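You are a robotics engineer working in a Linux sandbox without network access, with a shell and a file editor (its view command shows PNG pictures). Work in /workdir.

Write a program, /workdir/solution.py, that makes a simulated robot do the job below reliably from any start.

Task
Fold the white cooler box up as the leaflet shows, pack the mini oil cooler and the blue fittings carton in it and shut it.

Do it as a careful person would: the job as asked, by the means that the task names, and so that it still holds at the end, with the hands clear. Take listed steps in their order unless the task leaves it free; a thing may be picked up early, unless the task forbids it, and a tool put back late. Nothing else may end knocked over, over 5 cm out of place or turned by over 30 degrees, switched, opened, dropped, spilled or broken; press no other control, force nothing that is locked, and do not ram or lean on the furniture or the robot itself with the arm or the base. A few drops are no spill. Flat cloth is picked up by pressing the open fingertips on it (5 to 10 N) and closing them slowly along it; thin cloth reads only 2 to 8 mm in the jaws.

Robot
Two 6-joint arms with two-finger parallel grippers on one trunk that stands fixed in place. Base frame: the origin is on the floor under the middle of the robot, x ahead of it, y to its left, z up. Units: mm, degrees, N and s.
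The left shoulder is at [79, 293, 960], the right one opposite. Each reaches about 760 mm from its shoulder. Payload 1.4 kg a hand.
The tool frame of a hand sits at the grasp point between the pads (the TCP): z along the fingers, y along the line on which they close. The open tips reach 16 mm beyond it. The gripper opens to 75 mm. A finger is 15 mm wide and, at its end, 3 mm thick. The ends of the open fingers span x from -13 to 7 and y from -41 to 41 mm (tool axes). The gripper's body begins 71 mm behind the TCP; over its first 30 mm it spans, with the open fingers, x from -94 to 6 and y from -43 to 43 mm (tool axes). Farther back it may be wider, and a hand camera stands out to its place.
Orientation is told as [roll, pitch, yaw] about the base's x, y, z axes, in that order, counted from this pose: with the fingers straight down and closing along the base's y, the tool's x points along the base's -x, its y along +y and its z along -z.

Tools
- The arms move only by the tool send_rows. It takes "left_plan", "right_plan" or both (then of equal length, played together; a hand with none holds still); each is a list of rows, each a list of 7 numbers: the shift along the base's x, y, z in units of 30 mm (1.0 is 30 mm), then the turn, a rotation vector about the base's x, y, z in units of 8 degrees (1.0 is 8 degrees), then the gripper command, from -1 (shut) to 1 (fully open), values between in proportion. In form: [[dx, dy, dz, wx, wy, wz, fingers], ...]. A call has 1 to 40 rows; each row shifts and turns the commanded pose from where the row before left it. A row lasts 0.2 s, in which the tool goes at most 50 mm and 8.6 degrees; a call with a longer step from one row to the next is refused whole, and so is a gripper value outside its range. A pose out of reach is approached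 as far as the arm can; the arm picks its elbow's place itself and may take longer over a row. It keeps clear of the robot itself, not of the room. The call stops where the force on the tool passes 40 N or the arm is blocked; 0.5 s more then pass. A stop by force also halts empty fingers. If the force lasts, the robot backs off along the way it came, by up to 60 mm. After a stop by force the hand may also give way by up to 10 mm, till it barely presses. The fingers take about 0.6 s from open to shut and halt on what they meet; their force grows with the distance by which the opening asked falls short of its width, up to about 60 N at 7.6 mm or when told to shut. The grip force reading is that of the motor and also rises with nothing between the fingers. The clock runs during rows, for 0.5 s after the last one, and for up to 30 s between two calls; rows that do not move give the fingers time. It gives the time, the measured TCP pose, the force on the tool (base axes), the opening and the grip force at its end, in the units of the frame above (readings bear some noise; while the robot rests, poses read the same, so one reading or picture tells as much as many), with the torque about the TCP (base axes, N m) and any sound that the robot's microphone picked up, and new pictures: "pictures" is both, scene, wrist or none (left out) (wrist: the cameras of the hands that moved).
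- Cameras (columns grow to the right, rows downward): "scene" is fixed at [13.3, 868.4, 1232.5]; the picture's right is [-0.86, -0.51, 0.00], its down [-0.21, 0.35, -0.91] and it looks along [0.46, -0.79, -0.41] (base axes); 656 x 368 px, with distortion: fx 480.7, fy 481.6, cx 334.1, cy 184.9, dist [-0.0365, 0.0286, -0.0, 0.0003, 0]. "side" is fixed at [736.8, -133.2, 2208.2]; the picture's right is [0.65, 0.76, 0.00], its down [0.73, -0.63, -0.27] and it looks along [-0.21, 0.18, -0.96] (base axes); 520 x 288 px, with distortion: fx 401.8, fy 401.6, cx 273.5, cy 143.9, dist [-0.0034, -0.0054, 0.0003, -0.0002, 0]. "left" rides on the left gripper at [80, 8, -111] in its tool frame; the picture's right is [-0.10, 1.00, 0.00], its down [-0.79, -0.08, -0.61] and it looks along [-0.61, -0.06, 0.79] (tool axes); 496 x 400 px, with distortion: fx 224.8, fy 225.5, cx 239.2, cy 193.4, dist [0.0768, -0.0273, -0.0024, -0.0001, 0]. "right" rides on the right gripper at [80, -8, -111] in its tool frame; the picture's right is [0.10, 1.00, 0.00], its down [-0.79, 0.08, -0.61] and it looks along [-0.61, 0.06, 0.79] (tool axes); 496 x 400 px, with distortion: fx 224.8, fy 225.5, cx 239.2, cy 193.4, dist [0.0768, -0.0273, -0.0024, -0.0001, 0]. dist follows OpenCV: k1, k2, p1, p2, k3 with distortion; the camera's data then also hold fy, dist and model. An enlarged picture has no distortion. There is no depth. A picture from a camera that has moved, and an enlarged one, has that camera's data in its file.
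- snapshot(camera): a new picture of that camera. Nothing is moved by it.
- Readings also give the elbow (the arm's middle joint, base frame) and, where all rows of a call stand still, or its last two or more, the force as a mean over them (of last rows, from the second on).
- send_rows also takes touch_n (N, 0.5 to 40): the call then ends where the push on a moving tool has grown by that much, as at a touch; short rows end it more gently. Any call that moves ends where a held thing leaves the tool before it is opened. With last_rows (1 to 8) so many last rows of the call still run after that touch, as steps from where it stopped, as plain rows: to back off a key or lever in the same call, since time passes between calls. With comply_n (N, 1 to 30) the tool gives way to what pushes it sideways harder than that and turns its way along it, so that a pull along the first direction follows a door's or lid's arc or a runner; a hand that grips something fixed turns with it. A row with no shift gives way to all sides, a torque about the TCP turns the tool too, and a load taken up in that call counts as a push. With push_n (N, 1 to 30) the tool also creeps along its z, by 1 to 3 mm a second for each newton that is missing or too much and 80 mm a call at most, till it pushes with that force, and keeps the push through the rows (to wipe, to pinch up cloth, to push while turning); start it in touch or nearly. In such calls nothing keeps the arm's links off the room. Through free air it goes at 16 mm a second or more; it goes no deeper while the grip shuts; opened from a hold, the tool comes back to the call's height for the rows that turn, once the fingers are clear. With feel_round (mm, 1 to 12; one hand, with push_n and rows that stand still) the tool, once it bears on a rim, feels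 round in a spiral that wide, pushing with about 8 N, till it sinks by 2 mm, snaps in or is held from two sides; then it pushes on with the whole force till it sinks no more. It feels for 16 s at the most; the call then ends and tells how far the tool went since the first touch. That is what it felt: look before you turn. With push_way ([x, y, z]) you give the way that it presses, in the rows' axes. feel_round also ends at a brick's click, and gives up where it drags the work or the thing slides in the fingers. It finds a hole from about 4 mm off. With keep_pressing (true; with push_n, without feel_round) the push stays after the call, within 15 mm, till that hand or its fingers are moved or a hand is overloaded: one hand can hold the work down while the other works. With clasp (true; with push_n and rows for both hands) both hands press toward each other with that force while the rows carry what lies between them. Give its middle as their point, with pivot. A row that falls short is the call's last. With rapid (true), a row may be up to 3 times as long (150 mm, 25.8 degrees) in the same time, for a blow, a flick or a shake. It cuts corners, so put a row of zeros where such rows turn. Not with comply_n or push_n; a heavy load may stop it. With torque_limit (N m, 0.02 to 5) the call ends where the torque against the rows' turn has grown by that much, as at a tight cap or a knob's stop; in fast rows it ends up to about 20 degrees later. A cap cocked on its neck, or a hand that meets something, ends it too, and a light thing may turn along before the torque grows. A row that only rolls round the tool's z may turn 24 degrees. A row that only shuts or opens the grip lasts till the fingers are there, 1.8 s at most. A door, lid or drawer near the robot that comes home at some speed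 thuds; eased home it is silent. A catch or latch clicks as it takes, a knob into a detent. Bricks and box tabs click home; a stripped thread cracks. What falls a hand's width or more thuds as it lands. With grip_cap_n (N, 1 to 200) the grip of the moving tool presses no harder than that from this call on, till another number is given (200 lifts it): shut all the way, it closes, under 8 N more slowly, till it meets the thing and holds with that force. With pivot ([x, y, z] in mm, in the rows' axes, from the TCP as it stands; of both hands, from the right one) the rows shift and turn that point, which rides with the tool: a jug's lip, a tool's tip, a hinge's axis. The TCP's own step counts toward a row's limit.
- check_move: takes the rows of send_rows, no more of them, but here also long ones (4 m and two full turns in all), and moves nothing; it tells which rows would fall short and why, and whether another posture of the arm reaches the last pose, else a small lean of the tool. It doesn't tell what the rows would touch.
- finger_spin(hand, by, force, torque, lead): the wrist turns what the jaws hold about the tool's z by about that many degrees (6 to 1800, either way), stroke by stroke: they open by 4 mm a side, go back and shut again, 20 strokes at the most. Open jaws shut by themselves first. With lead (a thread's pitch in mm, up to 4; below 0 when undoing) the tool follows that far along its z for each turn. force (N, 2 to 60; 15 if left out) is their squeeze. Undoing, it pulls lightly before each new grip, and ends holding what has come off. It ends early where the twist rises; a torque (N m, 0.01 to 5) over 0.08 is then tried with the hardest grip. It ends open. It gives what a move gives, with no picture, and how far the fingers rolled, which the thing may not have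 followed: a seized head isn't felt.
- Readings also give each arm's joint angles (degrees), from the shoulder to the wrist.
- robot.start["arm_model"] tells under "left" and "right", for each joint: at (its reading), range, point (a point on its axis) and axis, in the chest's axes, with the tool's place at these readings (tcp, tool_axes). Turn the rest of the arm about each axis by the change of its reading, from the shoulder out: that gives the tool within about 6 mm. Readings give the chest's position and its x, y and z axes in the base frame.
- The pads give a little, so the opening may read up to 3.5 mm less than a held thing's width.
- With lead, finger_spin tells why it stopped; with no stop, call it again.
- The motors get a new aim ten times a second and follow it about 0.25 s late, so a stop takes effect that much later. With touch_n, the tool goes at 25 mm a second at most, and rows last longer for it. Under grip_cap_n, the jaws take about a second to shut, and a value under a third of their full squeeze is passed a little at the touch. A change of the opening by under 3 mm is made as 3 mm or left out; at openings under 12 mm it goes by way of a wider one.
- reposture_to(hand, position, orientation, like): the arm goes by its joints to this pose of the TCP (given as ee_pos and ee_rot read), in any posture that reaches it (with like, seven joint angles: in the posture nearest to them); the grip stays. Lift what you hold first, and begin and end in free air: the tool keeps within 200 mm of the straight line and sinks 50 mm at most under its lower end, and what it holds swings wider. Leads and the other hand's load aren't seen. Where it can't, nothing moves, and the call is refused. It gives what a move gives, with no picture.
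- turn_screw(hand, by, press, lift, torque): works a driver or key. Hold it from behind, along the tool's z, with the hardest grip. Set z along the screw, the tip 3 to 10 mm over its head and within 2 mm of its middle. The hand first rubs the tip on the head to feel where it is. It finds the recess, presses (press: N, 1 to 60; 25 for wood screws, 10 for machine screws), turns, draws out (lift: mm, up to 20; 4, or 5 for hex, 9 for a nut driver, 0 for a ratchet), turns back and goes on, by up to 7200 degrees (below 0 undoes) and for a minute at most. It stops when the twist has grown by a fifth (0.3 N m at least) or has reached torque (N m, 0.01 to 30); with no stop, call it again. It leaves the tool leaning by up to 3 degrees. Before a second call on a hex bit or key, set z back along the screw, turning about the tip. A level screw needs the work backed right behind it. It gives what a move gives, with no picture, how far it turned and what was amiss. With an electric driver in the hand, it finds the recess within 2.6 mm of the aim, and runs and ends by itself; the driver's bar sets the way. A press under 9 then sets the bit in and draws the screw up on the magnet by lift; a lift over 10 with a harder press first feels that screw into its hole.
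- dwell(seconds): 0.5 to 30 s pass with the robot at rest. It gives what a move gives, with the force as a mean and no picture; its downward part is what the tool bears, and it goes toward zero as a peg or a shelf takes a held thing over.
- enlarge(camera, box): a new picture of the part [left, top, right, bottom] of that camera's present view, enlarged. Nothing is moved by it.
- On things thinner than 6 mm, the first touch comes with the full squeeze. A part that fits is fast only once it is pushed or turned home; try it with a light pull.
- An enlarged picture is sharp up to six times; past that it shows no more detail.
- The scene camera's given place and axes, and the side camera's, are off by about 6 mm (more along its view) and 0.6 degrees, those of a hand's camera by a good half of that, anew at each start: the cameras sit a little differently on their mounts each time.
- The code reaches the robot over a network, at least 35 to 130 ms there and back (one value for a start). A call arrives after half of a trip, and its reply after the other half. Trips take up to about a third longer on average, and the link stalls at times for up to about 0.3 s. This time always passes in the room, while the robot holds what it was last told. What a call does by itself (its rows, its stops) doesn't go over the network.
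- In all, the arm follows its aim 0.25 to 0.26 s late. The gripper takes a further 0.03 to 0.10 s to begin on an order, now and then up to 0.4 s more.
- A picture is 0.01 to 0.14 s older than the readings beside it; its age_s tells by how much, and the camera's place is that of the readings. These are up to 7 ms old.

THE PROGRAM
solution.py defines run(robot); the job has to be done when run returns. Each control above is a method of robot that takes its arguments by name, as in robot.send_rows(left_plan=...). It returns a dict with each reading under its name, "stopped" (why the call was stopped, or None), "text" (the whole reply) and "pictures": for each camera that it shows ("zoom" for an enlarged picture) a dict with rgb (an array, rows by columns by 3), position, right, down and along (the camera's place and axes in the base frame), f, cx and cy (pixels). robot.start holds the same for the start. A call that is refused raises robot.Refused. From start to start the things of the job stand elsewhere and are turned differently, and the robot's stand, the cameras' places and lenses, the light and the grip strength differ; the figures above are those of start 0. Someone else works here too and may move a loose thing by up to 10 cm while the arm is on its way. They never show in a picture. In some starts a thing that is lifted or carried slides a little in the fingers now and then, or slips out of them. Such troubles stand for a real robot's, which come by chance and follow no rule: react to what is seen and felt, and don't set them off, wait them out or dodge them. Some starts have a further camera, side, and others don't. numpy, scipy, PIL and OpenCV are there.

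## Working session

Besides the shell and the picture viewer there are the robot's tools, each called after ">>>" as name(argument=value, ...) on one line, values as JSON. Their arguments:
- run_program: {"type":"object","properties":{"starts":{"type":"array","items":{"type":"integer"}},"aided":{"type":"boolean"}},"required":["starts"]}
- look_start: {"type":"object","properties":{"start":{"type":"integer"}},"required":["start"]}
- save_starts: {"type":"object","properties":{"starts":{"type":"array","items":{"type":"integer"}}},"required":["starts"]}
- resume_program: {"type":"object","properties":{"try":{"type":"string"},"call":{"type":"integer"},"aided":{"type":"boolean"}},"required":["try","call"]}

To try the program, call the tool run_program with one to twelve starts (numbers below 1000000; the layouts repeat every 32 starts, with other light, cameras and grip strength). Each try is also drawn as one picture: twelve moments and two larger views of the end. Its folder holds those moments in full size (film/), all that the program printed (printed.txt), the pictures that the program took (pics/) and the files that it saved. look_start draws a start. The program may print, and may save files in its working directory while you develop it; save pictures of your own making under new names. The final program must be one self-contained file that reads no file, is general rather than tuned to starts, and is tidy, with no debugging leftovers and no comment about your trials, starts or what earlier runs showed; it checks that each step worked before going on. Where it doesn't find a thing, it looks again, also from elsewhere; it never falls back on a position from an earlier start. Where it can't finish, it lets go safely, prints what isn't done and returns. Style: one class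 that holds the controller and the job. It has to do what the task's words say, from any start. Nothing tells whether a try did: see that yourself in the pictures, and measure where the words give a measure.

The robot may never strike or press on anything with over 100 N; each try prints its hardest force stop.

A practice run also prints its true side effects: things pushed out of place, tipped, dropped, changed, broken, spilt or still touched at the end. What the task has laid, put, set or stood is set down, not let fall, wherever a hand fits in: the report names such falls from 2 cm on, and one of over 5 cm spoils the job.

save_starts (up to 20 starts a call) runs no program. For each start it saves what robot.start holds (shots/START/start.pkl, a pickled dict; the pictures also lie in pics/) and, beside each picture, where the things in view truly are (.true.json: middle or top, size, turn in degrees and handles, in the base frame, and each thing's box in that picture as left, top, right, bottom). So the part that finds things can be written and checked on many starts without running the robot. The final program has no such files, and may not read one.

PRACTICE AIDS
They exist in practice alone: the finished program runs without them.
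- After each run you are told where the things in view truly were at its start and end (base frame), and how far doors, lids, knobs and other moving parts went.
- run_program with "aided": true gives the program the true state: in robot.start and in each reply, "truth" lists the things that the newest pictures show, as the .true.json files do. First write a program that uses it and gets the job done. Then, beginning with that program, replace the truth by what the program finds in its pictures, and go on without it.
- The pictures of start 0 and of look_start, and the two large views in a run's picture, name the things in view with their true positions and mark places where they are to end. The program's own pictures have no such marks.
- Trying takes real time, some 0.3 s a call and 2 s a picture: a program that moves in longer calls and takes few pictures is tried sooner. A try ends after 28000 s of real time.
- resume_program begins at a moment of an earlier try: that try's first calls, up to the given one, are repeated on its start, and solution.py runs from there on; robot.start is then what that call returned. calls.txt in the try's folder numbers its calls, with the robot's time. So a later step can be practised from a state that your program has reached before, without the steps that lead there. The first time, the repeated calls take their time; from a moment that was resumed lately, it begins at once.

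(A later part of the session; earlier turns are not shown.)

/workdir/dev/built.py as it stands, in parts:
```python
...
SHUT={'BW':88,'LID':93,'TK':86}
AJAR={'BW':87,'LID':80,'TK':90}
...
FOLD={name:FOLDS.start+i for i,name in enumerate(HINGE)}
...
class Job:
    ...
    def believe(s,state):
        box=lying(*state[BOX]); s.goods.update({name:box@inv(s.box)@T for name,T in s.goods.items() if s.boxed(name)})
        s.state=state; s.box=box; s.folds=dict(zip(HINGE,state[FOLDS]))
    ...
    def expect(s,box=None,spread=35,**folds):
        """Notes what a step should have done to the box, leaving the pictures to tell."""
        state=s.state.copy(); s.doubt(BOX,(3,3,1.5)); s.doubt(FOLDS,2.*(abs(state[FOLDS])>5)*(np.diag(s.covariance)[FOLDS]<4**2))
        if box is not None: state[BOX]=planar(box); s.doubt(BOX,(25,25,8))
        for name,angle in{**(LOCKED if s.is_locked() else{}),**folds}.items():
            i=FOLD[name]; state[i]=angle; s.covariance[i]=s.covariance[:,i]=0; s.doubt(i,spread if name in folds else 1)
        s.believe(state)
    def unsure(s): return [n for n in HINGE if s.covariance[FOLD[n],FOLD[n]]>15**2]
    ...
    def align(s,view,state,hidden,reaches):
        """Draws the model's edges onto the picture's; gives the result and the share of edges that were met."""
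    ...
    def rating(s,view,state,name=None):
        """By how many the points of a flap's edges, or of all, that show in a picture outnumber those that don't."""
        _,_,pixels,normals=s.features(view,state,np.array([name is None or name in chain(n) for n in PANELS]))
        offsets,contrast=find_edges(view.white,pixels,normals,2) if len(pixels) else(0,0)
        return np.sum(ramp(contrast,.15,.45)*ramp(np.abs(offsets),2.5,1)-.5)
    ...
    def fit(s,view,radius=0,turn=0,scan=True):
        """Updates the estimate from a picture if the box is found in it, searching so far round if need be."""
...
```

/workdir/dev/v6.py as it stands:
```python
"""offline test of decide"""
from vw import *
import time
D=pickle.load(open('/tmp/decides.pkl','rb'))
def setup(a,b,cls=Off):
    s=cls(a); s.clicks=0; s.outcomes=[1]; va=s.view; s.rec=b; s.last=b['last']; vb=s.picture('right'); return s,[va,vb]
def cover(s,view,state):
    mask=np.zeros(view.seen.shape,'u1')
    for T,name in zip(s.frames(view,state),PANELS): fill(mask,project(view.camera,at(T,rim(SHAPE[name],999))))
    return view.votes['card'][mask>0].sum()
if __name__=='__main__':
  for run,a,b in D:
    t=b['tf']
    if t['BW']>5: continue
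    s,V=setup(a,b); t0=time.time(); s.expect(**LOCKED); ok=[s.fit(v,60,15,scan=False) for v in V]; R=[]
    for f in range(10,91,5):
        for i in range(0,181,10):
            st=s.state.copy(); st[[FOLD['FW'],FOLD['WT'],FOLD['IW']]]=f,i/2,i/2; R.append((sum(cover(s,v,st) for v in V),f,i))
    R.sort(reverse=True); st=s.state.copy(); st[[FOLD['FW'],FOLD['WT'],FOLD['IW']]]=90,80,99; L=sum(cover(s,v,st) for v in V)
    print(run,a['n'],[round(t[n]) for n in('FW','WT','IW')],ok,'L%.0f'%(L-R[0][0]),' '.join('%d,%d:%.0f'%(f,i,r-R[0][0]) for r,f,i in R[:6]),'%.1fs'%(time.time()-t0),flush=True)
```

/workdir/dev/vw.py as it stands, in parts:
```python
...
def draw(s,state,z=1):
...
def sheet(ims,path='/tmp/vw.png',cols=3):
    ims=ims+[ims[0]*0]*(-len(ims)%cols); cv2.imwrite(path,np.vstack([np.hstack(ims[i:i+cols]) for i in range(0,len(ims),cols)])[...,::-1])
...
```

```bash
cd /workdir; cat dev/v5.py; cat dev/v7.py; cat src/d_see.py
```

```text
"""collect decide events -> dev/decides.pkl"""
from vw import *
import glob
out=[]
for f in sorted(glob.glob('/workdir/runs/0[78][0-9]_*/views.pkl')):
    run=f.split('/')[-2]
    if int(run[:3])<72: continue
    try: V=views(run)
    except Exception as e: continue
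    for a,b in zip(V,V[1:]):
        if a['search']==(60,15) and b['search']==(60,15) and a['name']=='left' and len(a['state'])==77:
            out.append((run,a,b)); t=b['tf']; print(run,a['n'],[round(t[n]) for n in('FW','WT','IW','BW','LID','TK')])
pickle.dump(out,open('/tmp/decides.pkl','wb'))
from v6 import *
for run,a,b in D:
    t=b['tf']; s,V=setup(a,b); t0=time.time(); lid=t['BW']>5; N=('BW','LID','TK') if lid else('FW','WT','IW')
    s.decide(V,[*SPRUNG,AJAR,SHUT] if lid else[*UNROLLED,{'FW':38,'WT':8,'IW':20},LOCKED]); d=[round(s.folds[n]) for n in N]; t1=time.time()-t0
    ok=[s.fit(v,120,40) for v in V]
    print(run,a['n'],[round(t[n]) for n in N],d,[round(s.folds[n]) for n in N],ok,'%.1fs'%t1,flush=True)

    # ---- Seeing: one Kalman filter holds the arms' and cameras' errors, the box's pose and its folds

    def believe(s,state):
        box=lying(*state[BOX]); s.goods.update({name:box@inv(s.box)@T for name,T in s.goods.items() if s.boxed(name)})
        s.state=state; s.box=box; s.folds=dict(zip(HINGE,state[FOLDS]))
    def doubt(s,entries,amount):
        entries=np.arange(len(DOUBT))[entries]; s.covariance[entries,entries]+=np.square(amount)
    def expect(s,box=None,spread=35,**folds):
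        """Notes what a step should have done to the box, leaving the pictures to tell."""
        state=s.state.copy(); s.doubt(BOX,(3,3,1.5)); s.doubt(FOLDS,2.*(abs(state[FOLDS])>5)*(np.diag(s.covariance)[FOLDS]<4**2))
        if box is not None: state[BOX]=planar(box); s.doubt(BOX,(25,25,8))
        for name,angle in{**(LOCKED if s.is_locked() else{}),**folds}.items():
            i=FOLD[name]; state[i]=angle; s.covariance[i]=s.covariance[:,i]=0; s.doubt(i,spread if name in folds else 1)
        s.believe(state)
    def unsure(s): return [n for n in HINGE if s.covariance[FOLD[n],FOLD[n]]>15**2]
    def true_pose(s,hand): return reckon(hand,s.joints(hand),s.state[CAMERA[hand]])
    def joints(s,hand): return ik(hand,tool_pose(s.last,hand))
    def joints_for(s,hand,T):
        """What the joints have to read for the tool to truly be at T."""
        error=s.state[CAMERA[hand]]; q=ik(hand,inv(shoulder_tilt(hand,error))@T)
        return None if q is None else q-error[:6]-error[6:12]*weight_torques(hand,q-error[:6])
    def mount(s,hand,state): return s.mounts[hand]@twist(state[CAMERA[hand]][18:])
    def eye(s,view,state):
        error=state[CAMERA[view.name]]
        fixed=reckon(view.name,view.q,error)@s.mount(view.name,state) if view.name in HANDS else camera_pose(view.camera)@twist(error)
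        return fixed@twist(state[SHAKE])
    def picture(s,name):
        camera=s.call('snapshot',camera=name)['pictures'][name]; view=SimpleNamespace(name=name,camera=camera); hidden=np.zeros(camera['rgb'].shape[:2],'u1')
        if name in HANDS:
            view.q=ik(name,camera_pose(camera)@inv(s.mounts[name])); hidden=hand_mask(camera,inv(s.mount(name,s.state)),s.width(name))
        view.eye=s.eye(view,s.state)
        for hand in set(HANDS)-{name}:
            arm=spheres(hand,s.joints(hand),s.width(hand))
            for centre,radius in zip(at(inv(view.eye),arm[:,:3]),arm[:,3]):
                if centre[2]>max(radius,.5*norm(centre)-radius): fill(hidden,project(camera,centre+radius*BALL))
        view.seen=~grown(hidden,5); view.seen[[0,-1]]=view.seen[:,[0,-1]]=False; pale=camera['rgb'].min(2)*view.seen
        layers=colours(camera['rgb'],s.card.get(name,camera['rgb'][pale>=np.percentile(pale,97)].mean(0)))
        view.white=layers.pop('white'); view.votes={n:(layer-.5)*view.seen for n,layer in layers.items()}
        return view
    def frames(s,view,state):
        """The panels' poses in a camera's frame."""
        base=inv(s.eye(view,state))@lying(*state[BOX]); folds=dict(zip(HINGE,state[FOLDS]))
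        return np.array([base@panel(n,folds) for n in PANELS])
    def features(s,view,state,panels):
        """The points of cut edges that should show white card on one side only, with normals away from it."""
        frames=s.frames(view,state); own=frames[EDGE_PANEL]; points=on_links(own,EDGE); pixels=project(view.camera,points)
        index=np.flatnonzero(panels[EDGE_PANEL]&(points[:,2]>40)&(sample(view.seen.astype('f4'),pixels)>.9))
        points,pixels=points[index],pixels[index]; slopes=gradient(view.camera,points)
        along=np.einsum('nab,nbc,nc->na',slopes,own[index,:3,:3],np.cross(UP,EDGE_OUT[index])); normals=along[:,::-1]*(1,-1)/(norm(along)[:,None]+1e-9)
        pixel=np.einsum('nab,nb->na',np.linalg.pinv(slopes),normals)
        depth,white=(a.reshape(4,-1) for a in cast(frames,ZERO,np.vstack([points+pixel*n for n in(-2,-.4,.4,2)])))
        way=((np.array([1,1,-1,-1])@white)/2).astype(int)
        keep=(way!=0)&(depth[1:3].min(0)>1-5/norm(points))&(norm(along)*points[:,2]>.3*view.camera['f']); normals=normals*way[:,None]
        return index[keep],points[keep],pixels[keep],normals[keep]
    def sensitivity(s,view,state,panels,points,normals):
        """How far the pixels of points on these panels move along their normals with each entry of the state."""
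        slopes=np.einsum('na,nab->nb',normals,gradient(view.camera,points)); J=np.zeros((len(points),len(DOUBT))); eye=s.eye(view,state); frames=s.frames(view,state)
        turning=lambda pivot,axis:np.radians(np.cross(points-pivot,slopes)@axis)
        J[:,SHAKE]=-np.c_[slopes,turning(ZERO,np.eye(3))]
        if not hasattr(view,'coupling'): view.coupling=np.array([untwist(inv(eye)@s.eye(view,state+step))*100 for step in np.eye(len(DOUBT))[CAMERA[view.name]]/100]).T
        J[:,CAMERA[view.name]]=J[:,SHAKE]@view.coupling
        J[:,BOX]=np.c_[slopes@eye[:2,:3].T,turning(frames[0,:3,3],eye[2,:3])]
        for i,name in enumerate(HINGE):
            point,_,axis=crease(name); J[:,FOLD[name]]=turning(at(frames[i+1],point),frames[i+1,:3,:3]@axis)*MOVES[panels,i]
        return J
    def solve(s,state,J,offsets,scale):
        """The state and covariance that best explain measured offsets, with little heed to stray ones."""
        new=state
        for _ in range(4):
            weighted=J.T/(1+((offsets-J@(new-state))/scale)**2); covariance=np.linalg.solve(np.eye(len(DOUBT))+s.covariance@weighted@J,s.covariance)
            new=s.state+covariance@weighted@(offsets+J@(state-s.state))
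        return new,(covariance+covariance.T)/2
    def accept(s,state,covariance):
        state[SHAKE]=covariance[SHAKE]=covariance[:,SHAKE]=0; s.covariance=covariance; s.doubt(SHAKE,DOUBT[SHAKE]); s.doubt(CAMERAS,DRIFT*DOUBT[CAMERAS]); s.believe(state)
    def align(s,view,state,hidden,reaches):
        """Draws the model's edges onto the picture's; gives the result and the share of edges that were met."""
        panels=np.array([not set(chain(n))&set(hidden) for n in PANELS])
        for reach in reaches:
            index,points,pixels,normals=s.features(view,state,panels)
            if len(index)<20: return state,None,0
            offsets,contrast=find_edges(view.white,pixels,normals,reach); J=s.sensitivity(view,state,EDGE_PANEL[index],points,normals); found=contrast>.3
            state,covariance=s.solve(state,J[found],offsets[found],max(.7,reach/4))
        return state,covariance,np.mean(found&(abs(offsets)<1.5))
    def search(s,view,radius,turn):
        """The pose of the box at which its outline best fits the picture."""
        frames=np.array([panel(n,s.folds) for n in PANELS]); inside,outside=(on_links(frames[EDGE_PANEL],EDGE+EDGE_OUT*d) for d in(-8,8))
        eye=at(inv(s.box),view.eye[:3,3]); pairs=np.flatnonzero(np.isinf(cast(frames,eye,outside-eye)[0])); pairs=pairs[::len(pairs)//45+1]
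        rate=lambda view,pixels:vote(view,'card',pixels)@np.repeat([1,-1],len(pairs))
        return hunt(view,np.vstack([inside[pairs],outside[pairs]])-MIDDLE[:3,3],rate,around(s.box@MIDDLE,radius,14),s.box,turn,14)[1]@inv(MIDDLE)
    def placed(s,view,box):
        """The likeliest state in which the picture would show the box as it would now at another pose."""
        corners=np.repeat(rim(rectangle(200,200),999),2,0); wanted=project(view.camera,at(inv(view.eye)@box,corners)); normals=np.tile(np.eye(2),(4,1))
        state=s.state.copy(); state[BOX]=planar(box); state[BOX][2]-=360*round((state[BOX][2]-s.state[BOX][2])/360)
        for _ in range(2):
            points=at(s.frames(view,state)[0],corners); offsets=((wanted-project(view.camera,points))*normals).sum(1)
            state,_=s.solve(state,s.sensitivity(view,state,np.zeros(8,int),points,normals)/4,offsets/4,99)
        return state
    def rating(s,view,state,name=None):
        """By how many the points of a flap's edges, or of all, that show in a picture outnumber those that don't."""
        _,_,pixels,normals=s.features(view,state,np.array([name is None or name in chain(n) for n in PANELS]))
        offsets,contrast=find_edges(view.white,pixels,normals,2) if len(pixels) else(0,0)
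        return np.sum(ramp(contrast,.15,.45)*ramp(np.abs(offsets),2.5,1)-.5)
    def scan(s,view,state,name):
        """A state with the angle of a fold at which its flap clearly fits the picture best, if there is one."""
        angles=np.arange(-54 if HINGE[name][0] in FOR_SIDE else -2,116.,2); states=np.tile(state,(len(angles),1)); states[:,FOLD[name]]=angles
        ratings=np.array([s.rating(view,state,name) for state in states]); best=ratings.argmax()
        return states[best] if ratings[best]>max(1,ratings[abs(angles-angles[best])>13].max())+2 else None
    def cover(s,view,state):
        """By how many the pixels of card within the box's silhouette outnumber the others."""
        mask=np.zeros(view.seen.shape,'u1')
        for frame,name in zip(s.frames(view,state),PANELS): fill(mask,project(view.camera,at(frame,CORNERS[name])))
        return view.votes['card'][mask>0].sum()
    def decide(s,views,outcomes):
        """Expects that one of these sets of folds which best fits the pictures. The last one is the likeliest."""
        def suppose(folds): s.covariance=covariance.copy(); s.believe(state); s.expect(spread=7,**folds)
        def roughly(folds): suppose(folds); return sum(s.cover(view,s.state) for view in views)
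        def closely(folds):
            suppose(folds); fits=[(view,s.align(view,s.state,s.unsure(),(14,10,7,4,2.5))[0]) for view in views]
            merit=sum(s.rating(*fit)+s.cover(*fit)/60 for fit in fits)+5*(folds is outcomes[-1])
            return merit,{name:np.mean([fitted[FOLD[name]] for _,fitted in fits]) for name in folds}
        s.expect(**outcomes[-1])
        for view in views: s.fit(view,60,15,scan=False)
        state,covariance=s.state,s.covariance; likely=sorted(outcomes[:-2],key=roughly)[-7:]+outcomes[-2:]; suppose(max(map(closely,likely),key=itemgetter(0))[1])
    def attempts(s,view,radius,turn):
        """Fits to a picture as (merit, state, covariance, covariance before); the more one bends the estimate, the less its merit."""
        def attempt(seed,handicap):
            state,covariance,met=s.align(view,seed,s.unsure(),(12,7,4,2.5,2.5)); change=state-s.state
            return met-handicap-max(0,change@np.linalg.solve(s.covariance,change)-25)/200,state,covariance,s.covariance
        yield attempt(s.state,0)
        if not radius: return
        box=s.search(view,radius,turn); yield attempt(s.placed(view,box),0)
        s.covariance=s.covariance.copy(); s.doubt(BOX,(radius/2,radius/2,turn/2))
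        for guess in(box,*(shift(offset)@s.box for offset in(ZERO,(18,0,0),(-18,0,0),(0,18,0),(0,-18,0)))): yield attempt(s.placed(view,guess),.1)
    def fit(s,view,radius=0,turn=0,scan=True):
        """Updates the estimate from a picture if the box is found in it, searching so far round if need be."""
        hidden=s.unsure(); best=(.55,None,None,s.covariance)
        for attempt in s.attempts(view,radius,turn):
            best=max(best,attempt,key=itemgetter(0))
            if best[0]>.75: break
        _,state,covariance,s.covariance=best
        if state is None: return False
        for name in s.unsure()*scan:
            scanned=s.scan(view,state,name)
            if scanned is not None: hidden.remove(name); state,covariance,_=s.align(view,scanned,hidden,(3,3,2.5))
        if covariance is None: return False
        view.eye=s.eye(view,state); s.accept(state,covariance)
        if view.name not in s.card:
            _,_,pixels,normals=s.features(view,state,np.ones(len(PANELS),bool)); s.card[view.name]=np.array([np.percentile(sample(c,pixels-4*normals),75) for c in cv2.split(view.camera['rgb'])])
        return True
    def fit_fingers(s,hand):
        """Finds out from the open fingertips' outlines how the hand's camera sits."""
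        outline=np.array([(6.5,6.3,-6),(6.5,3,16),(6.5,0,16),(-5,0,16),(-20,0,.5)]); shifts=np.array(list(itertools.product(range(-70,71,2),repeat=2)))
        ends=[(a+(b-a)*t,b-a) for a,b,count in zip(outline,outline[1:],(12,4,8,8)) for t in np.linspace(.15,.85,count)]; J=[]; offsets=[]
        for side in(1,-1):
            tool=inv(s.mount(hand,s.state)); points,along=np.swapaxes(ends,0,1); points=at(tool,(points+(0,s.width(hand)/2,0))*(1,side,1))
            x,y=project(s.robot.start['pictures'][hand],points[13]); camera=s.call('enlarge',camera=hand,box=[x-50,y-28,x+50,y+52])['pictures']['zoom']
            image=cv2.GaussianBlur(camera['rgb'][...,0].astype('f4'),(0,0),1.2); image/=np.percentile(image,80); pixels=project(camera,points); slopes=gradient(camera,points)
            along=np.einsum('nab,nb->na',slopes,along*(1,side,1)@tool[:3,:3].T); normals=side*along[:,::-1]*(1,-1)/norm(along)[:,None]
            outer,inner=(sample(image,pixels-normals*d+shifts[:,None]) for d in(4,-4)); best=shifts[np.clip((outer-inner)/(outer+.1),-.3,.3).sum(1).argmax()]
            found,contrast=find_edges(image,pixels+best,normals,5); clear=contrast>.2
            if clear.mean()<.7 or clear[12:16].sum()<2: return False
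            slopes=np.einsum('na,nab->nb',normals,slopes); rows=np.zeros((len(points),len(DOUBT))); rows[:,CAMERA[hand]][:,18:]=-np.c_[slopes,np.radians(np.cross(points,slopes))]
            J.append(rows[clear]); offsets.append((found+normals@best)[clear])
        J,offsets=np.vstack(J)/3,np.concatenate(offsets)/3; state,_=s.solve(s.state,J,offsets,99); offsets-=J@(state-s.state)
        if np.median(abs(offsets))>1: return False
        s.accept(*s.solve(state,J,offsets,1)); return True
    def spot(s,name,views,radius):
        """Finds one of the goods within a radius of where it was; says whether it did."""
        colour,rate,probes=LOOKS[name]; was=s.goods.get(name,lying(480,0,0,TABLE)); best=(.5,None)
        for view in views:
            places=around(was,radius,4); tops=project(view.camera,at(inv(view.eye),places+UP*26)); places=places[sample(grown(view.votes[colour]>0,3).astype('f4'),tops)>0]
            if len(places):
                _,guess=hunt(view,probes,rate,places,was,90 if radius>30 else 20,4); best=max(best,hunt(view,probes,rate,around(guess,5,1),guess,5,1),key=lambda found:found[0])
        if best[1] is not None: s.goods[name]=best[1]
        return best[1] is not None
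    def chart(s,views):
        """Maps the table's near and right edges and whatever else stands on it."""
        seen=lambda colour:np.array([vote(view,colour,project(view.camera,at(inv(view.eye),CHART))) for view in views])
        free=(seen('wood').max(0)>0)|grown(box_footprint(s.box,s.folds)|footprint(*(outline_of(*thing) for thing in s.goods.items())),3)
        free=grown(~grown(~grown(free,1),4),3); free=~grown(~grown(free,4),4); labels=cv2.connectedComponents(free.astype('u1'))[1]; free=labels==np.bincount(labels[free]).argmax()
        s.edges=np.array([CHART[(free.sum(1)>25).argmax(),0,0],CHART[0,(free.sum(0)>25).argmax(),1]])
        s.blocked=~free&(CHART[...,:2]>s.edges+15).all(2); s.blocked=grown(~grown(~s.blocked,3),3); low=CHART[s.blocked&grown(free,2)][::3]
        leaflet=grown(~grown(~(s.blocked&(seen('card').max(0)>0)),3),3); foot=[CHART[column.argmax(),j] for j,column in enumerate(leaflet.T) if column.any() and j%3==0]
        s.furniture=np.vstack([low+UP*15,low+UP*42,*(np.reshape(foot,(-1,3))+(.45*z,0,z) for z in range(60,200,25))])
```

```bash
cd /workdir; cat src/g_steps.py | sed -n 190,260p; grep -n "AJAR\|SHUT\|SPRUNG" src/a_geo.py; cat dev/v6.py; dev/st.sh 084_start11 200 | tail -12; dev/st.sh 084_start5 200 | tail -12
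```

```text
        point,out,axis=crease(name); start,top=s.folds['BW'],68; frame=lambda angle:s.box@panel(name,{**s.folds,'BW':angle}); R=frame(start)[:3,:3]@axes(-out+axis*tan(tilt),spin*axis)
        def key(angle,width,depth=16,pull=0,**more):
            cos,sin=cos_sin(angle)
            return Key(pose(at(frame(angle),point+out*(36.5-depth)+axis*along),rot(s.box_way(share*(angle-start),0,0))@R),s.box_way(0,-sin,cos)*pull,width,**more)
        grip=partial(key,width=3,shut=True); rest=.6*top-8
        return [key(start,26,-14),key(start,26,rows=3),grip(start,rows=5),*(grip(angle,pull=2,rows=2) for angle in np.linspace(start,top,5)[1:]),
                grip(rest,rows=3),key(rest,22,rows=2),key(rest,22,-14)]
    def lifts(s):
        options=variants(s.lift_keys,'TK',along=spread(.05,35),tilt=spread(.15,15,30),spin=EITHER,share={.72:0})
        for name,way in(('RW',1),('LW',-1)): options+=variants(s.lift_keys,name,along={0:0},tilt={0:0,-15*way:1.5},spin=EITHER,share={.15:.7,.4:2})
        spots=[at(inv(s.box)@s.goods[name],(x*SIZE[name][0],0,26)) for x in(0,.25,-.25) for name in SIZE]
        return options,HINGE,partial(s.pins_on,spots,16,[cloud({**s.folds,'BW':70},['LID','TK','RW','LW'])])
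    def lift(s):
        hand,keys=s.begin(*s.lifts()); s.expect(BW=26); s.move(hand,keys[1]); s.move(hand,*keys[2:7],grip_cap_n=20); s.call('dwell',seconds=3); s.move(hand,*keys[7:],grip_cap_n=200)
    def slant(s,lean,tilt,spin):
        """Tool axes that close across the box, with the fingers leaning towards its back."""
        cos,sin=cos_sin(lean); return axes(s.box_way(tan(tilt),sin,-cos),s.box_way(spin,0,0))
    def wall_pins(s,hand):
        """The ways for a hand to press on the front wall, from the best on."""
        def make(along,tilt,lean,spin): return [pressing(s.on_box(along,-68.5,47),s.slant(lean,tilt,spin),s.box_way(0,4,-15))]
        options=variants(make,along=spread(.1,25),tilt=spread(.15,15,28),lean={40:0,30:3},spin=EITHER)
        return [(cost,make()[0],taken) for cost,_,_,make,taken in s.postures(options,HINGE,[hand])]
    def push_keys(s,along,tilt,spin,lean):
        """The shut fingers go under the lid's end and push it up and over."""
        start=s.folds['BW']+s.folds['LID']; cos,sin=cos_sin(lean); R=axes(s.box_way(tan(tilt),-sin,-cos),s.box_way(0,1,0))@rot(UP*spin)
        def key(angle,force,back=0,up=0,rows=2):
            wall=min(90,angle-s.folds['LID']*ramp(angle,150,start)); T=s.box@panel('LID',{'BW':wall,'LID':angle-wall})
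            if angle<90-lean:
                way=s.box_way(0,-cos,sin); contact=leading(R,way,25)-25*UP; point=at(T,(along,250,0)); force=s.box_way(0,-force,0)/cos_sin(angle)[1]
            else:
                way=T[:3,2]; contact=corner(R,way); point=at(T,(along,np.interp(angle,(70,105),(226,200)),-1.5)); force=way*force
            return Key(pose(point-way*back+UP*up,R,contact),force,0,contact,rows)
        return [key(start,0,45,24),key(start,0,10,rows=3),*(key(angle,1.6 if angle<95 else 2.5) for angle in np.linspace(start+4,150,8))]
    def pushes(s):
        return variants(s.push_keys,along=spread(.1,30),tilt=spread(.15,15,30),spin={90:0,-90:0,180:0},lean={32:0,40:2.4}),HINGE,s.wall_pins
    def tuck_keys(s,along,tilt,spin):
        """One fingertip bends the tuck flap and draws it down behind the front wall; the other keeps the lid down and presses it home."""
        rest,radius=s.folds['TK'],24
        def span(outer,inner,force,on_lid=False,**more):
            _,y,z=(inner-outer)@s.box[:3,:3]; width=np.hypot(y,z)-1.5; R=s.slant(np.degrees(np.arctan2(z,y)),tilt,spin); side=np.sign(R[:,1]@(inner-outer))
            contact=np.array([corner(R,-UP)[0],side*(width/2+1.5 if on_lid else -width/2),16])
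            return Key(pose(inner if on_lid else outer,R,contact),force,width,contact,**more)
        def bend(angle,flap,play=None,up=0,**more):
            wall=90 if play is None else 87; folds={'BW':wall,'LID':angle-wall,'TK':flap}; T=s.box@panel('TK',folds); cos,sin=cos_sin(flap)
            normal=120*ramp(flap,rest,98)/radius; force=T[:3,2]*normal+T[:3,1]*(230-normal*(radius+133*cos))/133/sin; outer=at(T,(along,249.7+radius,-1.5))+UP*up
            return span(outer,outer+s.box_way(0,46,36) if play is None else at(s.box@panel('LID',folds),(along,206,-1.5-play)),force*(up==0),**more)
        def home(angle,y,z,press,up=0,**more):
            return span(s.on_box(along,y,z+up),at(s.box@panel('LID',{'BW':89,'LID':angle-89}),(along,206,-1.5))+UP*up,-press*UP,True,**more)
        return [bend(150,rest,up=25),bend(150,rest,up=8),bend(152,rest+8,rows=4),bend(153,80,8,rows=6),bend(154,93,4,rows=3),bend(157,104,2,rows=3),bend(163,107,1,rows=3),
                bend(170,103,0,rows=4),home(173,-67,56,3,rows=4),home(180.5,-72,54,5,rows=4),home(180.5,-72,54,11,rows=3),home(180.5,-72,54,0,45,rows=8)]
    def tucks(s): return variants(s.tuck_keys,along=spread(.1,20),tilt=spread(.15,12,24),spin=EITHER),[*HINGE,*SIZE]
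    def stop_keys(s,along,tilt,spin):
        """The shut fingers stand on the table behind the back wall."""
        def key(y,z,press=0,rows=1): return pressing(s.on_box(along,y,z),s.slant(-32,tilt,spin),-press*UP,rows=rows)
        return [key(92,120),key(92,80),key(88,5,rows=2),key(75,3,rows=3),key(75,-1.5,2,2),key(75,-1.5,16,3)]
    def stops(s): return variants(s.stop_keys,along=spread(.1,20),tilt=spread(.15,15,28),spin=EITHER),[*HINGE,*SIZE]
    def shut(s):
        """One hand pushes the lid over, hands it on to the other and then backs the box while that one tucks it in."""
        pusher,keys=s.begin(*s.pushes()); tucker=OTHER[pusher]; s.outcomes=[*SPRUNG,AJAR,SHUT]
        s.move(pusher,*keys[1:]); s.expect(spread=5,BW=90,LID=60)
        tuck,stop=s.choose(*s.tucks(),hands=[tucker])[1],s.choose(*s.stops(),hands=[pusher])[1]; pin=s.pins.pop(tucker).slack(rows=2)
        s.move(tucker,pin,pin.but(T=pin.T@shift((0,0,-75)),rows=3),tuck()[0])
        if not s.look(tucker,search=(0,0))[0].found or s.folds['LID']<45: raise Trouble('the lid did not come over')
        s.move(tucker,tuck()[1]); s.settle(tucker); s.move(tucker,tuck()[2]); behind=stop()
        s.move(pusher,keys[-1].slack(T=shift(UP*25)@keys[-1].T,rows=4),*behind[:3]); s.settle(pusher); s.move(pusher,*behind[3:])
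        keys=tuck(); s.move(tucker,keys[3]); s.expect(spread=6,BW=86,LID=67,TK=76); was=s.box; s.look(tucker,search=(0,0)); keys=[key.but(T=s.box@inv(was)@key.T,rows=key.rows) for key in keys]
        for key in keys[4:7]: s.move(tucker,key); s.settle(tucker,1.5,3)
        s.move(tucker,*keys[7:9]); s.move(pusher,behind[4].slack(rows=2),*behind[2::-1]); s.goto({pusher:Key(PARK[pusher])})
        s.move(tucker,*keys[9:11]); s.call('dwell',seconds=8); s.move(tucker,keys[11])
223:SHUT={'BW':88,'LID':93,'TK':86}
224:AJAR={'BW':87,'LID':80,'TK':90}
225:SPRUNG=[{'BW':wall,'LID':lid,'TK':56} for wall in range(13,84,7) for lid in range(0,71,10)]
"""offline test of decide"""
from vw import *
import time
D=pickle.load(open('/tmp/decides.pkl','rb'))
def setup(a,b,cls=Off):
    s=cls(a); s.clicks=0; s.outcomes=[1]; va=s.view; s.rec=b; s.last=b['last']; vb=s.picture('right'); return s,[va,vb]
def cover(s,view,state):
    mask=np.zeros(view.seen.shape,'u1')
    for T,name in zip(s.frames(view,state),PANELS): fill(mask,project(view.camera,at(T,rim(SHAPE[name],999))))
    return view.votes['card'][mask>0].sum()
if __name__=='__main__':
  for run,a,b in D:
    t=b['tf']
    if t['BW']>5: continue
    s,V=setup(a,b); t0=time.time(); s.expect(**LOCKED); ok=[s.fit(v,60,15,scan=False) for v in V]; R=[]
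    for f in range(10,91,5):
        for i in range(0,181,10):
            st=s.state.copy(); st[[FOLD['FW'],FOLD['WT'],FOLD['IW']]]=f,i/2,i/2; R.append((sum(cover(s,v,st) for v in V),f,i))
    R.sort(reverse=True); st=s.state.copy(); st[[FOLD['FW'],FOLD['WT'],FOLD['IW']]]=90,80,99; L=sum(cover(s,v,st) for v in V)
    print(run,a['n'],[round(t[n]) for n in('FW','WT','IW')],ok,'L%.0f'%(L-R[0][0]),' '.join('%d,%d:%.0f'%(f,i,r-R[0][0]) for r,f,i in R[:6]),'%.1fs'%(time.time()-t0),flush=True)
 turnRW:L(0,30,-1,15) l73 B515,76,54 e12,-11,-1 RW95-0 [439 t752]
 nipLW:L(0,0,1,50) l78 l69 B516,76,53 e10,-9,-1 LW27+0 [450 t770]
 turnLW:L(0,0,1,28) l75 B517,76,54 e13,-8,-0 LW92+0 [464 t798]
 nipTK:L(0,0,-1,34) l69 B517,76,54 e10,-11,-1 TK17+1 [479 t820]
 turnTK:L(30,0,-1,28) l79 NOTALLOWED turnTK:L(30,12,-1,28) l74 NOTALLOWED >535,25,53 carry:R(LS,20,0,1) r64 r45 B522,32,54 e13,-11,-1 [498 t848]
 turnTK:L(30,-12,-1,28) l61 l65 B528,31,54 e13,-9,-1 TK52-2 [513 t868]
 >410,10,10 carry:R(LS,20,0,-1) r70 r69 r70 B397,19,11 e12,-8,-1 [525 t887]
 r73 blue@385,-12,756,11,0 mini@393,44,756,10,0 B397,19,11 e12,-8,-1 [526 t887]
 liftRW:L(0,0,-1,0.15) r68 l77 l75 r61 B397,19,12 e12,-8,-1 BW24+1 [544 t926]
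 l73 r58 blue!15 blue!120 mini@393,45,756,10,0 l77 r68 blue@385,-11,756,11,0 B397,19,12 e12,-8,-1 [549 t938]
 push:L(0,15,-90,32) r56 l28! tuck:R(0,12,-1) stop:L(0,0,-1) r72 r63 DECIDE(94,84,90) r65 B396,23,12 e11,-9,-1 BW87+0 LID95-9 TK84+7 [597 t1008]
 UNFINISHED Unfinished('keep the lid down')
 turnRW:L(0,12,-1,28) B531,-9,49 RW96+0 [479 t838]
 nipLW:L(0,0,1,50) l71 B531,-9,48 LW26+0 [492 t858]
 turnLW:L(-20,0,1,28) l60 l64 B530,-10,49 LW91+0 [508 t890]
 nipTK:L(0,0,1,34) B530,-10,49 [519 t910]
 nipTK:L(0,0,-1,34) l65 B530,-10,49 TK17+1 [533 t936]
 turnTK:L(30,-12,-1,15) l72 l66 B534,-13,49 TK52-2 [550 t961]
 >410,10,10 carry:L(LS,-25,-30,1) l67 l53 l67 B412,8,11 [560 t979]
 l75 mini@405,36,756,-169,0 blue@400,-20,756,11,0 B412,8,11 [561 t979]
 liftTK:L(0,15,-1,0.72) l67 l78 B413,8,10 BW27-0 TK46+8 [582 t1017]
 mini@405,36,756,-169,0 blue@400,-20,756,11,0 B413,8,10 [584 t1017]
 push:L(0,0,-90,32) r76 l71 tuck:R(0,12,-1) stop:L(0,0,-1) DECIDE(94,84,90) r78 B412,9,10 BW87+1 LID95-9 TK84+7 RB89-5 [625 t1085]
 UNFINISHED Unfinished('keep the lid down')
```

```bash
cd /workdir; cd dev; OMP_NUM_THREADS=1 python3 v5.py | tail -60; OMP_NUM_THREADS=1 timeout 500 python3 v7.py | tail -70
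```

```text
078_start8 323 [52, 32, 69, 0, 0, 0]
078_start8 347 [28, 32, 69, 0, 0, 0]
078_start8 370 [21, 31, 68, 0, 0, 0]
078_start8 390 [20, 31, 68, 0, 0, 0]
078_start8 433 [22, 32, 69, 0, 0, 0]
078_start8 457 [18, 31, 68, 0, 0, 0]
078_start8 479 [18, 31, 68, 0, 0, 0]
078_start8 505 [18, 31, 68, 0, 0, 0]
078_start9 354 [90, 78, 100, 0, 0, 0]
078_start9 590 [90, 80, 100, 87, 95, 83]
080_start11 304 [44, 11, 4, 0, 0, 0]
080_start12 284 [90, 79, 100, 0, 0, 0]
080_start3 319 [90, 77, 102, 0, 0, 0]
080_start8 275 [90, 77, 102, 0, 0, 0]
081_start10 251 [89, 80, 99, 0, 0, 0]
081_start10 498 [89, 80, 98, 88, 95, 84]
081_start11 313 [90, 80, 100, 0, 0, 0]
081_start13 232 [90, 79, 100, 0, 0, 0]
081_start13 467 [90, 79, 100, 88, 95, 84]
081_start4 313 [90, 79, 100, 0, 0, 0]
081_start4 551 [90, 80, 99, 88, 95, 85]
082_start0 385 [49, 50, 10, 0, 0, 0]
082_start0 426 [49, 52, 10, 0, 0, 0]
082_start0 464 [49, 53, 10, 0, 0, 0]
082_start0 504 [49, 54, 10, 0, 0, 0]
082_start1 281 [90, 77, 102, 0, 0, 0]
082_start1 532 [89, 91, 88, 87, 95, 84]
082_start14 334 [90, 78, 100, 0, 0, 0]
082_start14 620 [89, 94, 85, 87, 95, 84]
083_start0 394 [52, 54, 62, 0, 0, 0]
083_start0 432 [52, 54, 62, 0, 0, 0]
083_start0 470 [51, 43, 62, 0, 0, 0]
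083_start0 496 [51, 43, 62, 0, 0, 0]
083_start0 525 [51, 43, 62, 0, 0, 0]
083_start0 551 [51, 42, 62, 0, 0, 0]
083_start0 577 [51, 42, 62, 0, 0, 0]
083_start0 602 [51, 42, 62, 0, 0, 0]
083_start0 628 [51, 42, 62, 0, 0, 0]
083_start16 329 [90, 77, 102, 0, 0, 0]
083_start16 532 [89, 87, 92, 26, 55, 52]
083_start2 313 [52, 54, 61, 0, 0, 0]
083_start2 351 [52, 54, 61, 0, 0, 0]
083_start2 391 [18, 54, 61, 0, 0, 0]
083_start2 437 [25, 51, 61, 0, 0, 0]
083_start2 478 [24, 41, 47, 0, 0, 0]
083_start2 516 [24, 51, 60, 0, 0, 0]
083_start2 558 [27, 51, 60, 0, 0, 0]
083_start2 608 [28, 44, 60, 0, 0, 0]
083_start2 647 [28, 44, 60, 0, 0, 0]
083_start2 687 [28, 44, 60, 0, 0, 0]
084_start11 349 [90, 76, 103, 0, 0, 0]
084_start11 595 [89, 94, 85, 87, 95, 84]
084_start15 313 [52, 52, 62, 0, 0, 0]
084_start15 353 [90, 76, 103, 0, 0, 0]
084_start15 587 [89, 89, 90, 87, 95, 84]
084_start5 348 [52, 53, 62, 0, 0, 0]
084_start5 388 [90, 75, 104, 0, 0, 0]
084_start5 623 [89, 90, 89, 87, 95, 84]
084_start7 306 [90, 76, 102, 0, 0, 0]
084_start7 562 [89, 94, 86, 87, 95, 84]
075_start1 279 [90, 78, 101] [89, 91, 88] [88, 89, 88] [True, True] 5.2s
075_start1 584 [48, 42, 63] [48, 41, 59] [49, 41, 64] [True, True] 8.9s
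075_start1 634 [49, 45, 64] [47, 47, 61] [50, 44, 64] [True, True] 9.4s
075_start1 681 [86, 80, 91] [86, 80, 90] [86, 80, 90] [True, True] 6.9s
075_start2 315 [90, 78, 100] [90, 90, 88] [90, 90, 88] [True, True] 6.6s
075_start2 573 [87, 95, 84] [90, 93, 60] [86, 97, 69] [True, True] 6.3s
075_start5 312 [90, 79, 100] [90, 91, 88] [89, 89, 88] [True, True] 5.4s
075_start5 559 [87, 95, 84] [89, 96, 86] [87, 97, 86] [True, True] 5.5s
075_start7 418 [90, 79, 100] [90, 90, 88] [90, 89, 88] [True, True] 5.3s
078_start3 282 [52, 47, 14] [52, 32, 31] [52, 34, 28] [True, True] 5.6s
078_start3 323 [52, 48, 16] [50, 34, 34] [52, 35, 30] [True, True] 6.3s
078_start3 343 [27, 52, 16] [31, 20, 33] [30, 31, 36] [True, True] 6.9s
078_start6 300 [89, 80, 99] [90, 91, 88] [89, 90, 88] [True, True] 6.2s
078_start6 523 [87, 95, 84] [89, 95, 86] [89, 95, 86] [True, True] 5.0s
078_start8 282 [52, 32, 69] [50, 51, 54] [53, 41, 59] [True, True] 6.4s
078_start8 323 [52, 32, 69] [50, 49, 52] [53, 41, 59] [True, True] 6.3s
078_start8 347 [28, 32, 69] [24, 50, 51] [24, 48, 54] [True, True] 5.5s
078_start8 370 [21, 31, 68] [18, 49, 50] [18, 48, 53] [True, True] 6.9s
078_start8 390 [20, 31, 68] [17, 49, 51] [16, 47, 51] [True, True] 5.7s
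078_start8 433 [22, 32, 69] [20, 49, 50] [18, 49, 53] [True, True] 6.3s
078_start8 457 [18, 31, 68] [14, 52, 53] [15, 47, 52] [True, True] 6.8s
078_start8 479 [18, 31, 68] [15, 49, 50] [14, 47, 52] [True, True] 5.8s
078_start8 505 [18, 31, 68] [15, 48, 51] [14, 46, 52] [True, True] 4.9s
078_start9 354 [90, 78, 100] [90, 90, 88] [89, 90, 88] [True, True] 4.7s
078_start9 590 [87, 95, 83] [88, 96, 86] [88, 95, 86] [True, True] 5.4s
080_start11 304 [44, 11, 4] [44, 8, 8] [44, 7, 8] [True, True] 6.8s
080_start12 284 [90, 79, 100] [90, 91, 88] [89, 90, 88] [True, True] 8.2s
080_start3 319 [90, 77, 102] [90, 90, 88] [90, 89, 88] [True, True] 9.2s
080_start8 275 [90, 77, 102] [90, 91, 88] [90, 90, 88] [True, True] 7.6s
081_start10 251 [89, 80, 99] [89, 91, 88] [89, 90, 88] [True, True] 5.1s
081_start10 498 [88, 95, 84] [89, 96, 86] [88, 96, 86] [True, True] 8.4s
081_start11 313 [90, 80, 100] [90, 91, 88] [89, 90, 88] [True, True] 9.8s
081_start13 232 [90, 79, 100] [90, 91, 88] [88, 91, 88] [True, True] 9.5s
081_start13 467 [88, 95, 84] [89, 93, 61] [87, 98, 66] [True, True] 8.0s
081_start4 313 [90, 79, 100] [90, 90, 88] [89, 89, 88] [True, True] 7.3s
081_start4 551 [88, 95, 85] [88, 95, 86] [87, 97, 86] [True, True] 4.5s
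082_start0 385 [49, 50, 10] [51, 30, 29] [49, 34, 27] [True, True] 7.0s
082_start0 426 [49, 52, 10] [43, 35, 36] [49, 33, 32] [True, True] 8.1s
082_start0 464 [49, 53, 10] [49, 33, 32] [49, 34, 31] [True, True] 7.7s
082_start0 504 [49, 54, 10] [69, 92, 90] [49, 55, 102] [True, True] 9.3s
082_start1 281 [90, 77, 102] [89, 91, 88] [89, 90, 88] [True, True] 9.5s
082_start1 532 [87, 95, 84] [88, 94, 86] [88, 94, 86] [True, True] 9.4s
082_start14 334 [90, 78, 100] [90, 90, 88] [90, 89, 88] [True, True] 7.3s
082_start14 620 [87, 95, 84] [89, 93, 60] [88, 96, 67] [True, True] 7.7s
083_start0 394 [52, 54, 62] [51, 59, 58] [51, 59, 56] [True, True] 6.4s
083_start0 432 [52, 54, 62] [51, 60, 59] [51, 59, 57] [True, True] 8.7s
083_start0 470 [51, 43, 62] [51, 56, 57] [53, 47, 57] [True, True] 7.6s
083_start0 496 [51, 43, 62] [51, 50, 53] [52, 46, 58] [True, True] 6.7s
083_start0 525 [51, 43, 62] [51, 50, 53] [53, 44, 59] [True, True] 11.2s
```

```bash
cd /workdir/dev; cat > v9.py <<'E'
from v6 import *
import sys
for run,a,b in D:
    t=b['tf']
    if t['BW']<5 or (len(sys.argv)>1 and not any(k in run for k in sys.argv[1:])): continue
    s,V=setup(a,b); s.expect(**SHUT); ok=[s.fit(v,60,15,scan=False) for v in V]; state,cov=s.state,s.covariance; out=[]
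    for folds in(SHUT,AJAR):
        s.covariance=cov.copy(); s.believe(state); s.expect(spread=7,**folds); fits=[(v,s.align(v,s.state,s.unsure(),(14,10,7,4,2.5))[0]) for v in V]
        out.append(' '.join('%.0f+%.0f[%s]'%(s.rating(*f),s.cover(*f)/60,','.join('%.0f'%f[1][FOLD[n]] for n in folds)) for f in fits)+' =%.0f'%sum(s.rating(*f)+s.cover(*f)/60 for f in fits))
    print(run,a['n'],[round(t[n]) for n in SHUT],ok,' | '.join(out),flush=True)
E
OMP_NUM_THREADS=1 timeout 500 python3 v9.py; python3 vw.py 084_start11 595 596 597 | tail -3
```

```text
075_start1 584 [48, 42, 63] [True, True] 22+70[52,92,86] 17+25[100,93,86] =134 | 43+75[51,78,90] 13+24[100,77,90] =155
075_start1 634 [49, 45, 64] [True, True] -2+59[87,93,86] 20+21[102,93,86] =98 | 18+73[53,78,90] 19+21[103,74,90] =131
075_start1 681 [86, 80, 91] [True, False] 41+67[87,93,86] 38+77[86,92,86] =223 | 42+68[86,80,90] 52+78[86,80,90] =240
075_start2 573 [87, 95, 84] [True, True] 84+73[88,95,86] 44+83[95,88,86] =283 | 82+73[89,94,90] 42+83[99,83,95] =280
075_start5 559 [87, 95, 84] [True, True] 79+73[89,95,86] 59+73[89,97,86] =284 | 78+73[90,93,90] 59+74[92,92,90] =284
078_start6 523 [87, 95, 84] [True, True] 83+76[89,95,86] 75+74[88,95,86] =308 | 84+76[89,91,90] 76+74[89,94,90] =310
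078_start9 590 [87, 95, 83] [True, True] 82+71[87,96,86] 76+85[89,95,86] =314 | 83+72[88,92,90] 74+86[89,97,90] =315
081_start10 498 [88, 95, 84] [True, True] 68+66[89,95,86] 54+74[88,96,86] =262 | 71+66[90,91,90] 53+74[89,95,90] =264
081_start13 467 [88, 95, 84] [True, True] 66+71[90,96,86] 61+75[88,97,86] =273 | 69+71[90,93,90] 60+75[88,96,90] =276
081_start4 551 [88, 95, 85] [True, True] 78+75[89,94,86] 60+77[87,96,86] =291 | 79+75[91,90,90] 60+77[88,95,90] =291
082_start1 532 [87, 95, 84] [True, True] 82+72[88,93,86] 72+78[88,95,86] =305 | 79+72[89,91,90] 74+78[88,95,90] =303
082_start14 620 [87, 95, 84] [True, True] 80+70[89,96,86] 68+79[88,96,86] =298 | 83+70[89,91,90] 66+79[89,98,90] =299
083_start16 532 [26, 55, 52] [True, True] 15+23[91,94,86] 12+25[98,93,86] =76 | 10+23[94,83,90] 1+29[83,94,90] =63
084_start11 595 [87, 95, 84] [True, True] 75+77[88,95,86] 31+80[97,89,86] =262 | 76+77[89,92,90] 32+80[98,85,90] =265
084_start15 587 [87, 95, 84] [True, True] 70+71[89,94,86] 72+84[89,95,86] =297 | 71+71[90,93,90] 68+84[89,95,90] =295
084_start5 623 [87, 95, 84] [True, True] 79+70[88,94,86] 45+71[101,92,86] =266 | 78+70[89,92,90] 59+71[101,82,90] =279
084_start7 562 [87, 95, 84] [True, True] 80+76[89,95,86] 70+92[88,96,86] =317 | 80+76[89,94,90] 72+92[88,95,90] =319Traceback (most recent call last):
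  File "/workdir/dev/vw.py", line 30, in <module>
    for n in map(int,sys.argv[2:]): s=Off(V[n]); ims.append(draw(s,s.true_state()))
                                          ~^^^
KeyError: 596
```

```bash
cd /workdir/dev; cat vw.py | head -40; python3 - <<'E'
import pickle
D=pickle.load(open('/tmp/decides.pkl','rb'))
for run,a,b in D:
    if run in('084_start11','084_start5','075_start2') and b['tf']['BW']>5: print(run,a['n'],b['n'],a['name'],b['name'])
E
```

```text
"""offline: recorded views.  vw.py RUN n n n -> /tmp/vw.png (features at belief with true folds)"""
import sys,pickle; sys.path.insert(0,'/workdir/dev'); import build
from built import *
np.set_printoptions(precision=1,suppress=True,linewidth=200)
class Off(Job):
    def __init__(s,rec):
        s.clicks=s.seated=0; s.rec=rec; s.last=rec['last']; s.mounts=rec['mounts']; s.card=dict(rec['card']); s.goods={}; s.covariance=rec['cov'].copy(); s.believe(rec['state'].copy()); s.goods=dict(rec['goods']); s.view=s.picture(rec['name'])
    def call(s,name,**k): return {'pictures':{s.rec['name']:s.rec['camera']}}
    def true_state(s):
        st=s.rec['after'].copy()
        for n,a in s.rec['tf'].items(): st[FOLD[n]]=a
        return st
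def views(run): return pickle.load(open('/workdir/runs/%s/views.pkl'%run,'rb'))
def draw(s,state,z=1):
    v=s.view; im=v.camera['rgb'].copy(); im[~v.seen]=im[~v.seen]*.7; im=cv2.resize(im,None,fx=z,fy=z); fr=s.frames(v,state)
    for i,n in enumerate(PANELS):
        P=at(fr[i],rim(SHAPE[n],4)); P=P[P[:,2]>30]
        for p in project(v.camera,P):
            x,y=((p+.5)*z).astype(int)
            if 0<=x<im.shape[1] and 0<=y<im.shape[0]: im[y,x]=(0,120,255)
    _,_,px,n=s.features(v,state,np.ones(15,bool))
    if len(px):
        o,c=find_edges(v.white,px,n,2.5)
        for p,g in zip(px,(c>.3)&(abs(o)<1.5)): cv2.circle(im,tuple(((p+.5)*z).astype(int).tolist()),1,(0,255,0) if g else(255,0,0),-1)
    cv2.putText(im,'%d %s n%d'%(s.rec['n'],v.name,len(px)),(4,14),0,.5,(255,255,0)); return im
def sheet(ims,path='/tmp/vw.png',cols=3):
    ims=ims+[ims[0]*0]*(-len(ims)%cols); cv2.imwrite(path,np.vstack([np.hstack(ims[i:i+cols]) for i in range(0,len(ims),cols)])[...,::-1])
if __name__=='__main__':
    V={r['n']:r for r in views(sys.argv[1])}; ims=[]
    for n in map(int,sys.argv[2:]): s=Off(V[n]); ims.append(draw(s,s.true_state()))
    sheet(ims)
075_start2 573 573 left right
084_start11 595 595 left right
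084_start5 623 623 left right
```

```bash
cd /workdir/dev; cat > v10.py <<'E'
from v6 import *
ims=[]
for run,a,b in D:
    t=b['tf']
    if t['BW']<5 or run not in('084_start11','084_start5','075_start2'): continue
    s,V=setup(a,b); s.expect(**SHUT); ok=[s.fit(v,60,15,scan=False) for v in V]
    s.expect(spread=7,**SHUT); s.view=V[1]; s.rec=b
    st=s.state.copy()
    for n,x in t.items(): st[FOLD[n]]=x
    ims.append(draw(s,st,2)[:,:]); print(run,np.sqrt(np.diag(s.covariance)[FOLDS]),dict((k,round(v)) for k,v in s.folds.items()),dict((k,round(v)) for k,v in t.items()))
    st=s.align(V[1],s.state,s.unsure(),(14,10,7,4,2.5))[0]; ims.append(draw(s,st,2))
sheet([im[100:700,200:900] for im in ims[2:]],cols=2)
E
OMP_NUM_THREADS=1 python3 v10.py
```

```text
075_start2 [2.2 2.  4.1 4.3 4.1 4.1 2.4 4.1 4.1 7.  7.  4.  4.  7. ] {'RS': 96, 'LS': 90, 'RF': 90, 'RB': 87, 'LF': 90, 'LB': 88, 'FW': 87, 'WT': 80, 'IW': 99, 'BW': 88, 'LID': 93, 'RW': 94, 'LW': 95, 'TK': 86} {'LS': 90, 'LF': 90, 'LB': 90, 'FW': 90, 'WT': 79, 'IW': 100, 'BW': 87, 'LW': 92, 'RS': 90, 'RF': 90, 'LID': 95, 'RB': 90, 'RW': 93, 'TK': 84}
084_start11 [2.2 2.  3.  4.3 3.  4.  2.4 3.  3.  7.  7.  4.  4.  7. ] {'RS': 93, 'LS': 91, 'RF': 90, 'RB': 88, 'LF': 90, 'LB': 87, 'FW': 87, 'WT': 91, 'IW': 88, 'BW': 88, 'LID': 93, 'RW': 95, 'LW': 91, 'TK': 86} {'FW': 89, 'WT': 94, 'IW': 85, 'LF': 90, 'LS': 90, 'RF': 90, 'RB': 89, 'RS': 90, 'BW': 87, 'RW': 93, 'LB': 89, 'LID': 95, 'TK': 84, 'LW': 90}
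084_start5 [2.2 2.  3.  2.7 3.  4.  2.4 3.  3.  7.  7.  4.  4.  7. ] {'RS': 94, 'LS': 90, 'RF': 90, 'RB': 88, 'LF': 90, 'LB': 87, 'FW': 87, 'WT': 91, 'IW': 88, 'BW': 88, 'LID': 93, 'RW': 93, 'LW': 91, 'TK': 86} {'LB': 89, 'BW': 87, 'LW': 89, 'LS': 90, 'LID': 95, 'TK': 84, 'LF': 90, 'RB': 89, 'RW': 93, 'FW': 89, 'RS': 90, 'WT': 90, 'IW': 89, 'RF': 90}
```

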